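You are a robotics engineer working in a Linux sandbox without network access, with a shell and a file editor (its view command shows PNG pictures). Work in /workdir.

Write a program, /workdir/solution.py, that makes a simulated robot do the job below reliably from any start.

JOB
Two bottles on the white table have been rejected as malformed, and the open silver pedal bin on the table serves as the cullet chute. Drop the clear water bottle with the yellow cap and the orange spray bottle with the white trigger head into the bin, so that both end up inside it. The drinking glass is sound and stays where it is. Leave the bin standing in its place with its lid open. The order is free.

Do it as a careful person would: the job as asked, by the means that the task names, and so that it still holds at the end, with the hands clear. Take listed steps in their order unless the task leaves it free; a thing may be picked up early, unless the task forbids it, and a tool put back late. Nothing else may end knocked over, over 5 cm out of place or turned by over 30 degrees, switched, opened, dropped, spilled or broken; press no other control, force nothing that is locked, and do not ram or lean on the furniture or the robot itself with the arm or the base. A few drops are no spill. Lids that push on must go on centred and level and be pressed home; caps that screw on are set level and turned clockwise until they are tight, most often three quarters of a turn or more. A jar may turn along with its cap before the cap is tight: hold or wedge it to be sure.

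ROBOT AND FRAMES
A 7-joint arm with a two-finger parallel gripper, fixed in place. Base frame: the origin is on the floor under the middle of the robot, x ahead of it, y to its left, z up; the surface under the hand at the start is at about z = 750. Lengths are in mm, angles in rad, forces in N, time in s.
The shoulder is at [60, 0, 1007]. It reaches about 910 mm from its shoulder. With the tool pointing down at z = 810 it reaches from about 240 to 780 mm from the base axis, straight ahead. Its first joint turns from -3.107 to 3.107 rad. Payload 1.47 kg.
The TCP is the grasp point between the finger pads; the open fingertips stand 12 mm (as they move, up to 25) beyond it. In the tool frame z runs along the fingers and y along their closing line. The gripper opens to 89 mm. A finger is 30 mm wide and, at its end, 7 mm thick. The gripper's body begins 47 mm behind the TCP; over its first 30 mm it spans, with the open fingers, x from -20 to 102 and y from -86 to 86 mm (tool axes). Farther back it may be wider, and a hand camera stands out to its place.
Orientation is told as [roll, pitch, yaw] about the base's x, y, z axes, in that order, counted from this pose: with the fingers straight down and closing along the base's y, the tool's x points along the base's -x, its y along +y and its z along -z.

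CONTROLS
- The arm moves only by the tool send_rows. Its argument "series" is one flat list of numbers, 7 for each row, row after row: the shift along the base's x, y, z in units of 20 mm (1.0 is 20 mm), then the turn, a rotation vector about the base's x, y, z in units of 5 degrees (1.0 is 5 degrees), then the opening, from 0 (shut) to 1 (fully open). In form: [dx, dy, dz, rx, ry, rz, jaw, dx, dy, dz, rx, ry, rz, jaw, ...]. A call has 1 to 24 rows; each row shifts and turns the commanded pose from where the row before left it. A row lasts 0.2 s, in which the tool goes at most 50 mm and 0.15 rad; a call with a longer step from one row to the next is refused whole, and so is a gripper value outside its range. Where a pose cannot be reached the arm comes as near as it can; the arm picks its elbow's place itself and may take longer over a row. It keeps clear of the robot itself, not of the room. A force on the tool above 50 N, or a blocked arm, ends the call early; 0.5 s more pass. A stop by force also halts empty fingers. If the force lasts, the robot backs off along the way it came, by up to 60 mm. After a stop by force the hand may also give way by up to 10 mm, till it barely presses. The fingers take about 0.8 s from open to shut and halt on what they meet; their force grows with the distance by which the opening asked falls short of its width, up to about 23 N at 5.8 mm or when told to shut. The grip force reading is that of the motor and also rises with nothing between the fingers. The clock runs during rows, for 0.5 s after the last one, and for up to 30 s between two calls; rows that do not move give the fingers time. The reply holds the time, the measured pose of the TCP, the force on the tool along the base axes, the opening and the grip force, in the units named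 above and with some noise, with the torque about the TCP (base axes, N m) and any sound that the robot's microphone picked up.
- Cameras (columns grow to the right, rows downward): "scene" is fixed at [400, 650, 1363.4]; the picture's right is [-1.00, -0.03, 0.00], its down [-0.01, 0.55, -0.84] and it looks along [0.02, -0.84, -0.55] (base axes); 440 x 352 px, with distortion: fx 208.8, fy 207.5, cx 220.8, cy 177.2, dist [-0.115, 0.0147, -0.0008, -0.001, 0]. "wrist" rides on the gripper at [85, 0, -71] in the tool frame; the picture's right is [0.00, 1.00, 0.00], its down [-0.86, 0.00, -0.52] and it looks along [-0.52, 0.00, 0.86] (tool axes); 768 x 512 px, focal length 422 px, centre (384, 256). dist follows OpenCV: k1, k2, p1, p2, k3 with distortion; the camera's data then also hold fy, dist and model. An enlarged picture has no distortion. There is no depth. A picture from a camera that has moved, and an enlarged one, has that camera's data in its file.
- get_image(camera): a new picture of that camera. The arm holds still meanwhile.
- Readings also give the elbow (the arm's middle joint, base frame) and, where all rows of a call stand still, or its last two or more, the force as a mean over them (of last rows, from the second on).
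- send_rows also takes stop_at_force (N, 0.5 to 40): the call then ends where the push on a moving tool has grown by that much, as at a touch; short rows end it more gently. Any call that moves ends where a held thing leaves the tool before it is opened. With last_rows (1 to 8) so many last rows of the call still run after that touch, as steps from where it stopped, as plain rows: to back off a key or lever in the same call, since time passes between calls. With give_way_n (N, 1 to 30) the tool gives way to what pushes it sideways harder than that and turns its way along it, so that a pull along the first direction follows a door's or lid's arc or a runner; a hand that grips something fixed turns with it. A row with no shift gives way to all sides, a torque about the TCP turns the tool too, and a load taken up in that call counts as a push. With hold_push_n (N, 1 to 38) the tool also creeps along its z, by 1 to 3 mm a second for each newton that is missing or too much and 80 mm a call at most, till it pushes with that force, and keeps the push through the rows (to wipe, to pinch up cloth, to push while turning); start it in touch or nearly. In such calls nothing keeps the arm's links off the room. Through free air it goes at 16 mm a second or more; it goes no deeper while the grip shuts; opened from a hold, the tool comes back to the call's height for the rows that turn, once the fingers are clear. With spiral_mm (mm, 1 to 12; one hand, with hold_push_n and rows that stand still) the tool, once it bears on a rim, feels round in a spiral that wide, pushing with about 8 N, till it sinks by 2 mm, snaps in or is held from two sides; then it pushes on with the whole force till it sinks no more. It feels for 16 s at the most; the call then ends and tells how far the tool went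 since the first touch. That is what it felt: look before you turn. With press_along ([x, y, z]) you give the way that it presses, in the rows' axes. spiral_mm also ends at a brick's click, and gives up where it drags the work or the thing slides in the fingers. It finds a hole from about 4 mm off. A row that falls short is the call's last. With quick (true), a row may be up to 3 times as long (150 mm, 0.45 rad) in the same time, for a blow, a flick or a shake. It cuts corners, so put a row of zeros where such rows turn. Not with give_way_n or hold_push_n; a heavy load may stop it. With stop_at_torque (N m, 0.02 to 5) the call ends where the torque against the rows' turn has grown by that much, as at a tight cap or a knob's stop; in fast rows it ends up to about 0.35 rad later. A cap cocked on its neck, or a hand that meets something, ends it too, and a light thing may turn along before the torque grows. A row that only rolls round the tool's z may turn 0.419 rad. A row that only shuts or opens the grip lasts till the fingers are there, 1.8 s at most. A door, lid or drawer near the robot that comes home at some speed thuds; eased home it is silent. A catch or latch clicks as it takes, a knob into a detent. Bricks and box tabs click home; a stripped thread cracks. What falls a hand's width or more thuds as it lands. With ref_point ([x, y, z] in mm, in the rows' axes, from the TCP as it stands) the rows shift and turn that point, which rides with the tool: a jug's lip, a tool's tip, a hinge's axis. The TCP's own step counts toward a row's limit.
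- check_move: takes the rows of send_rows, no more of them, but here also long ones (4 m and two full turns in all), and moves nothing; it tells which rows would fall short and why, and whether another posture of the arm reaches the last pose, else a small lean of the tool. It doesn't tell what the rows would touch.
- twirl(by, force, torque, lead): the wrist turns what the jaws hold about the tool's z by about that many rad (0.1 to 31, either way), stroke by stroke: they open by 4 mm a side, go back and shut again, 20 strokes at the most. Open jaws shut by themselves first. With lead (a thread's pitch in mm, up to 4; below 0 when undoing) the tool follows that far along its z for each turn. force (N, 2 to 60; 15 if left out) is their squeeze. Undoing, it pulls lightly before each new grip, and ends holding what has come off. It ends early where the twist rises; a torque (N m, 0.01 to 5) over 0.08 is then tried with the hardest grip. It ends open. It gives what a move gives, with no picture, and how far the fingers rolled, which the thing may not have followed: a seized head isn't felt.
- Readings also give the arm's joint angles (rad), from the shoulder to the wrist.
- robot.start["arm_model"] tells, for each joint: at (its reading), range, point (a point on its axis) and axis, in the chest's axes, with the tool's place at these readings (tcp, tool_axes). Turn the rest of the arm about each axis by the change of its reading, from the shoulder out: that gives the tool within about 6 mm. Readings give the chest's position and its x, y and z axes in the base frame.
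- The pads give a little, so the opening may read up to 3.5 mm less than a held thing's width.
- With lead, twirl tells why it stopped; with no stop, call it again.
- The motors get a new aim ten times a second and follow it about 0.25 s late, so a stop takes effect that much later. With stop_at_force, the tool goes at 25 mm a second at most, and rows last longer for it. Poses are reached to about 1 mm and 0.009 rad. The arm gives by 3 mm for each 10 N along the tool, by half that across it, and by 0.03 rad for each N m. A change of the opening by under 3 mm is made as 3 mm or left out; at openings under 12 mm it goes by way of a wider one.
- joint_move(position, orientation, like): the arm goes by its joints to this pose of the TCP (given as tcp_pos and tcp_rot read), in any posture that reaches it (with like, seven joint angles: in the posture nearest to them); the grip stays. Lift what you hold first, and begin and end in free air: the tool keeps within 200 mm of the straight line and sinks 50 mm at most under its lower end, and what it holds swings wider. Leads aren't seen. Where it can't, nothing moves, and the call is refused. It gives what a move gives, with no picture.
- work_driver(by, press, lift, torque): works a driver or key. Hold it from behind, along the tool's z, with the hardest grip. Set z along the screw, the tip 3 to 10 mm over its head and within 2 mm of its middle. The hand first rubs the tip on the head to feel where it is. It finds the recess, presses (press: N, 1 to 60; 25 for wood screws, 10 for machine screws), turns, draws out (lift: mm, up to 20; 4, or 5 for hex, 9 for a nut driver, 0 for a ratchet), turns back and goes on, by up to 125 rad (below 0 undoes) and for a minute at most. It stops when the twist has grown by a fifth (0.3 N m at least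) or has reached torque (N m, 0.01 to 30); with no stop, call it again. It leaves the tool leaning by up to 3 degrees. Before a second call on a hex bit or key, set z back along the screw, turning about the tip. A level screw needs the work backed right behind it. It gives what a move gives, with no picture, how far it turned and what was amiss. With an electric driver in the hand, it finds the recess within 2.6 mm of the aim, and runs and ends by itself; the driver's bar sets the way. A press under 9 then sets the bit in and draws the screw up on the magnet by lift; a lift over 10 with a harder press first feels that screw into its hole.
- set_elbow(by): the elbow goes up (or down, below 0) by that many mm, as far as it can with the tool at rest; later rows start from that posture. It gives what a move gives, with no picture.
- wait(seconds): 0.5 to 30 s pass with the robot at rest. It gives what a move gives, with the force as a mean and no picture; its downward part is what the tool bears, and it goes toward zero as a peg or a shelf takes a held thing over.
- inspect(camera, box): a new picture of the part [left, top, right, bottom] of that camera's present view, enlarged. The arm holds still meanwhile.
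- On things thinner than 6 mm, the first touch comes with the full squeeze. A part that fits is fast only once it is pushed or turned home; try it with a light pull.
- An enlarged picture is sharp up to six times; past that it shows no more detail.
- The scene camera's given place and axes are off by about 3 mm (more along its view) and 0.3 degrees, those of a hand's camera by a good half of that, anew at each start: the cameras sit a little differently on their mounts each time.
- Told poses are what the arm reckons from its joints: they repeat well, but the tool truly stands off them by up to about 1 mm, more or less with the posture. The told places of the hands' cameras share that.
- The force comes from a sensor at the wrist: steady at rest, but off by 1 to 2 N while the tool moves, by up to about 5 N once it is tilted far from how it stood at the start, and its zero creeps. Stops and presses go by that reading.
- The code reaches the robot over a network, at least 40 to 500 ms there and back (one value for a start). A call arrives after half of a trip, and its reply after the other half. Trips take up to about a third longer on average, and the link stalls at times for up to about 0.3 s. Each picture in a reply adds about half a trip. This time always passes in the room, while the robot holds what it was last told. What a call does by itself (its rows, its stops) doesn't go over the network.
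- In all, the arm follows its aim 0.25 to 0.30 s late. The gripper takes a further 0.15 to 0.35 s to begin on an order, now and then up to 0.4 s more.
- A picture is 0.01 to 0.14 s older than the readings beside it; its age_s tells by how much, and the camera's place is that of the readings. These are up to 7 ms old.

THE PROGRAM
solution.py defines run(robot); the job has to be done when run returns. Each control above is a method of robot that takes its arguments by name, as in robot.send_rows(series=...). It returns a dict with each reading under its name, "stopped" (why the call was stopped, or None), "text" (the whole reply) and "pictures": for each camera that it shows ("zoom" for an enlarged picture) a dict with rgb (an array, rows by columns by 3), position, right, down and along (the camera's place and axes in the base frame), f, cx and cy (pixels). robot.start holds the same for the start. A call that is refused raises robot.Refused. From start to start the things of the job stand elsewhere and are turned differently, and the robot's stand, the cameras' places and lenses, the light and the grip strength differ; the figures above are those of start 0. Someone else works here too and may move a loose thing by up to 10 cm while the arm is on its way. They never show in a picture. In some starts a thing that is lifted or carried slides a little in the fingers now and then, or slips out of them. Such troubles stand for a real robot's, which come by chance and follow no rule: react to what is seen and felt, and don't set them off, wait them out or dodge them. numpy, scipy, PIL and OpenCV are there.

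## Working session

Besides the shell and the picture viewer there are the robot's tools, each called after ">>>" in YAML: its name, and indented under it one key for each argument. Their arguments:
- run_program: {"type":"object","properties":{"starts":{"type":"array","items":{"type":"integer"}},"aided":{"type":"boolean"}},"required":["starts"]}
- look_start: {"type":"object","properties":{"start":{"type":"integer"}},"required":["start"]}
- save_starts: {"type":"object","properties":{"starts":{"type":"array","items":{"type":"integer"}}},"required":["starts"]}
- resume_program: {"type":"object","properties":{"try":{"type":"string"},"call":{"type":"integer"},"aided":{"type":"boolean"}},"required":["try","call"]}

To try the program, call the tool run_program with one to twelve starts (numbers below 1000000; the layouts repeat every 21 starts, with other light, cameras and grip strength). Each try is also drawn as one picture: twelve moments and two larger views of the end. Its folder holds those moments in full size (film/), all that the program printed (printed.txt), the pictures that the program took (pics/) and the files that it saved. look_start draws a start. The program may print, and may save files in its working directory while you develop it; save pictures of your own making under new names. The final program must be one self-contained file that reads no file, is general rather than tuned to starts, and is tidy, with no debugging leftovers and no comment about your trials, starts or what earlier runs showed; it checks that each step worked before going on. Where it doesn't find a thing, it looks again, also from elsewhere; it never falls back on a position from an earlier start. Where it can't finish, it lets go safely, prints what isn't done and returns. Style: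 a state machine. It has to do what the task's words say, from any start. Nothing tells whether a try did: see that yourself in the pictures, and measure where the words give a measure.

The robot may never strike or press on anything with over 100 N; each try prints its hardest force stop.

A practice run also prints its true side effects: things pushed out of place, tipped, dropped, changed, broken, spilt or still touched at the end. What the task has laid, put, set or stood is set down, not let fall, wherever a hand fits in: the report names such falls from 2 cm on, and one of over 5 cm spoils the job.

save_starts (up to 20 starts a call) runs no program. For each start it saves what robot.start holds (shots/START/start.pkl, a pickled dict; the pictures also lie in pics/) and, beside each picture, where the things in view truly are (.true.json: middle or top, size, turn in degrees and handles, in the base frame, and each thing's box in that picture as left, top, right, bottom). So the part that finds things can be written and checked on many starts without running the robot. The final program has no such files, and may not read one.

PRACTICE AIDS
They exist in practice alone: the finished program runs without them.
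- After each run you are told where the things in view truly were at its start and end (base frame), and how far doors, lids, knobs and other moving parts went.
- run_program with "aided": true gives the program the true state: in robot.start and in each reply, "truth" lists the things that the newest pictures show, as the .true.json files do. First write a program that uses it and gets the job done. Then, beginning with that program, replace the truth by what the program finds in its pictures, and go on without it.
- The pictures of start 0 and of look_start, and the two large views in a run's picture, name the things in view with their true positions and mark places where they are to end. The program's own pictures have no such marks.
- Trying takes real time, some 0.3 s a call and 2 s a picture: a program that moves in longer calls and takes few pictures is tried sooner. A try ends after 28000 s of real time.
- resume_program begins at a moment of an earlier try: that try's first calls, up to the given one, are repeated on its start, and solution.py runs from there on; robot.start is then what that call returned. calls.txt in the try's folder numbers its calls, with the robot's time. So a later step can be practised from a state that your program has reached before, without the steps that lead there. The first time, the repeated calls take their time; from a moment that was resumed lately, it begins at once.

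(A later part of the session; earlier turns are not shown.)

View /workdir/dev/slips_final.png

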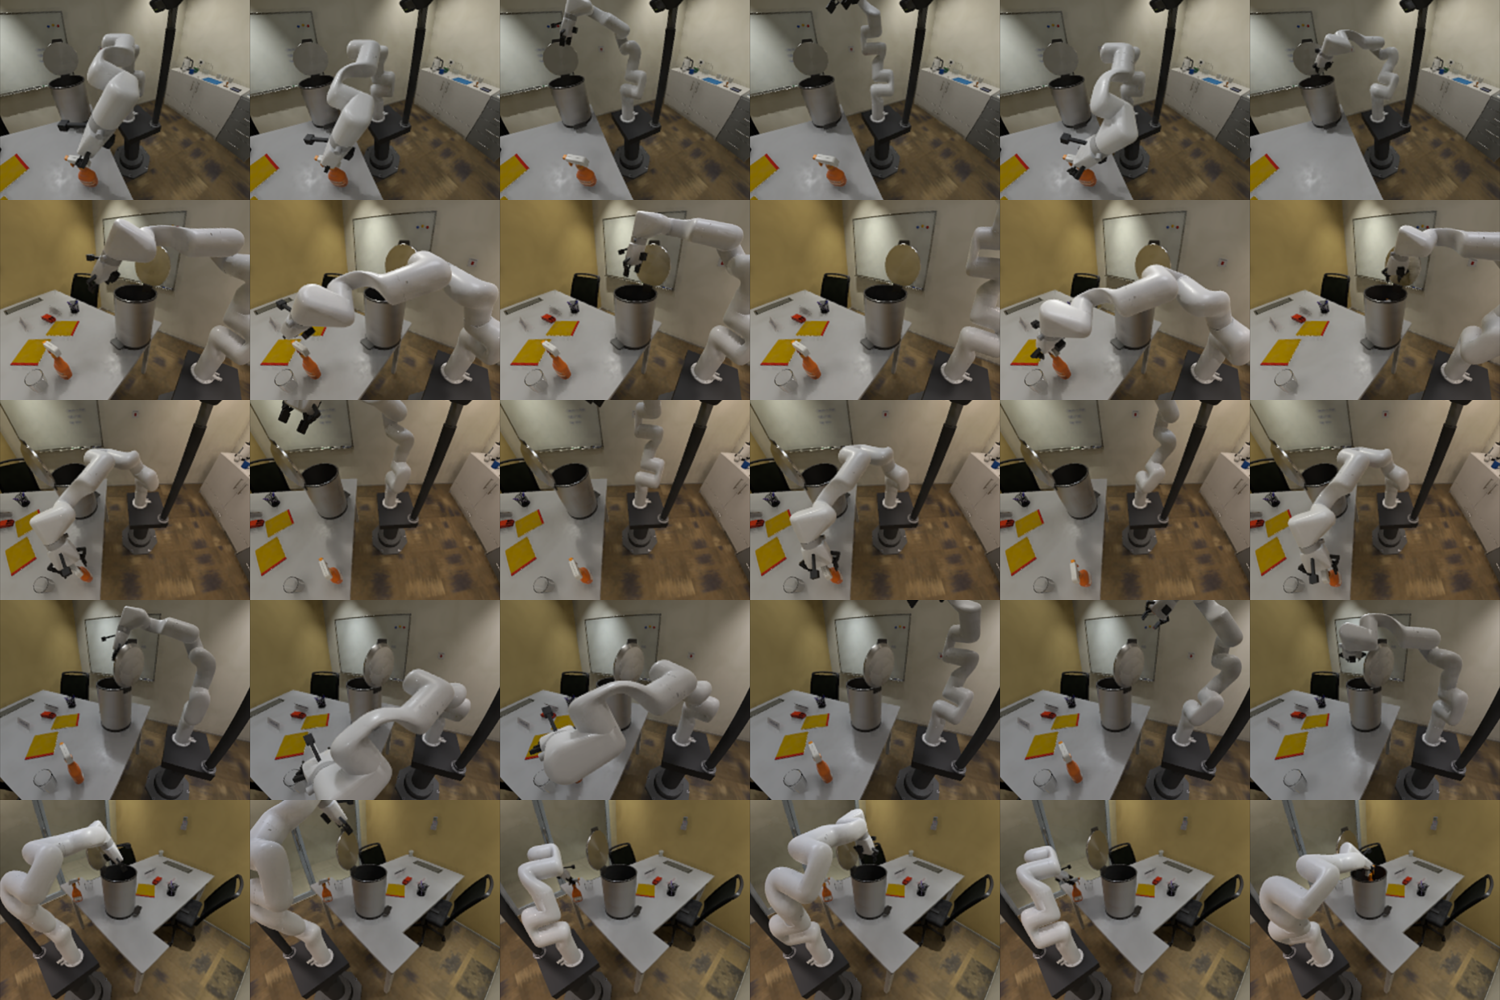

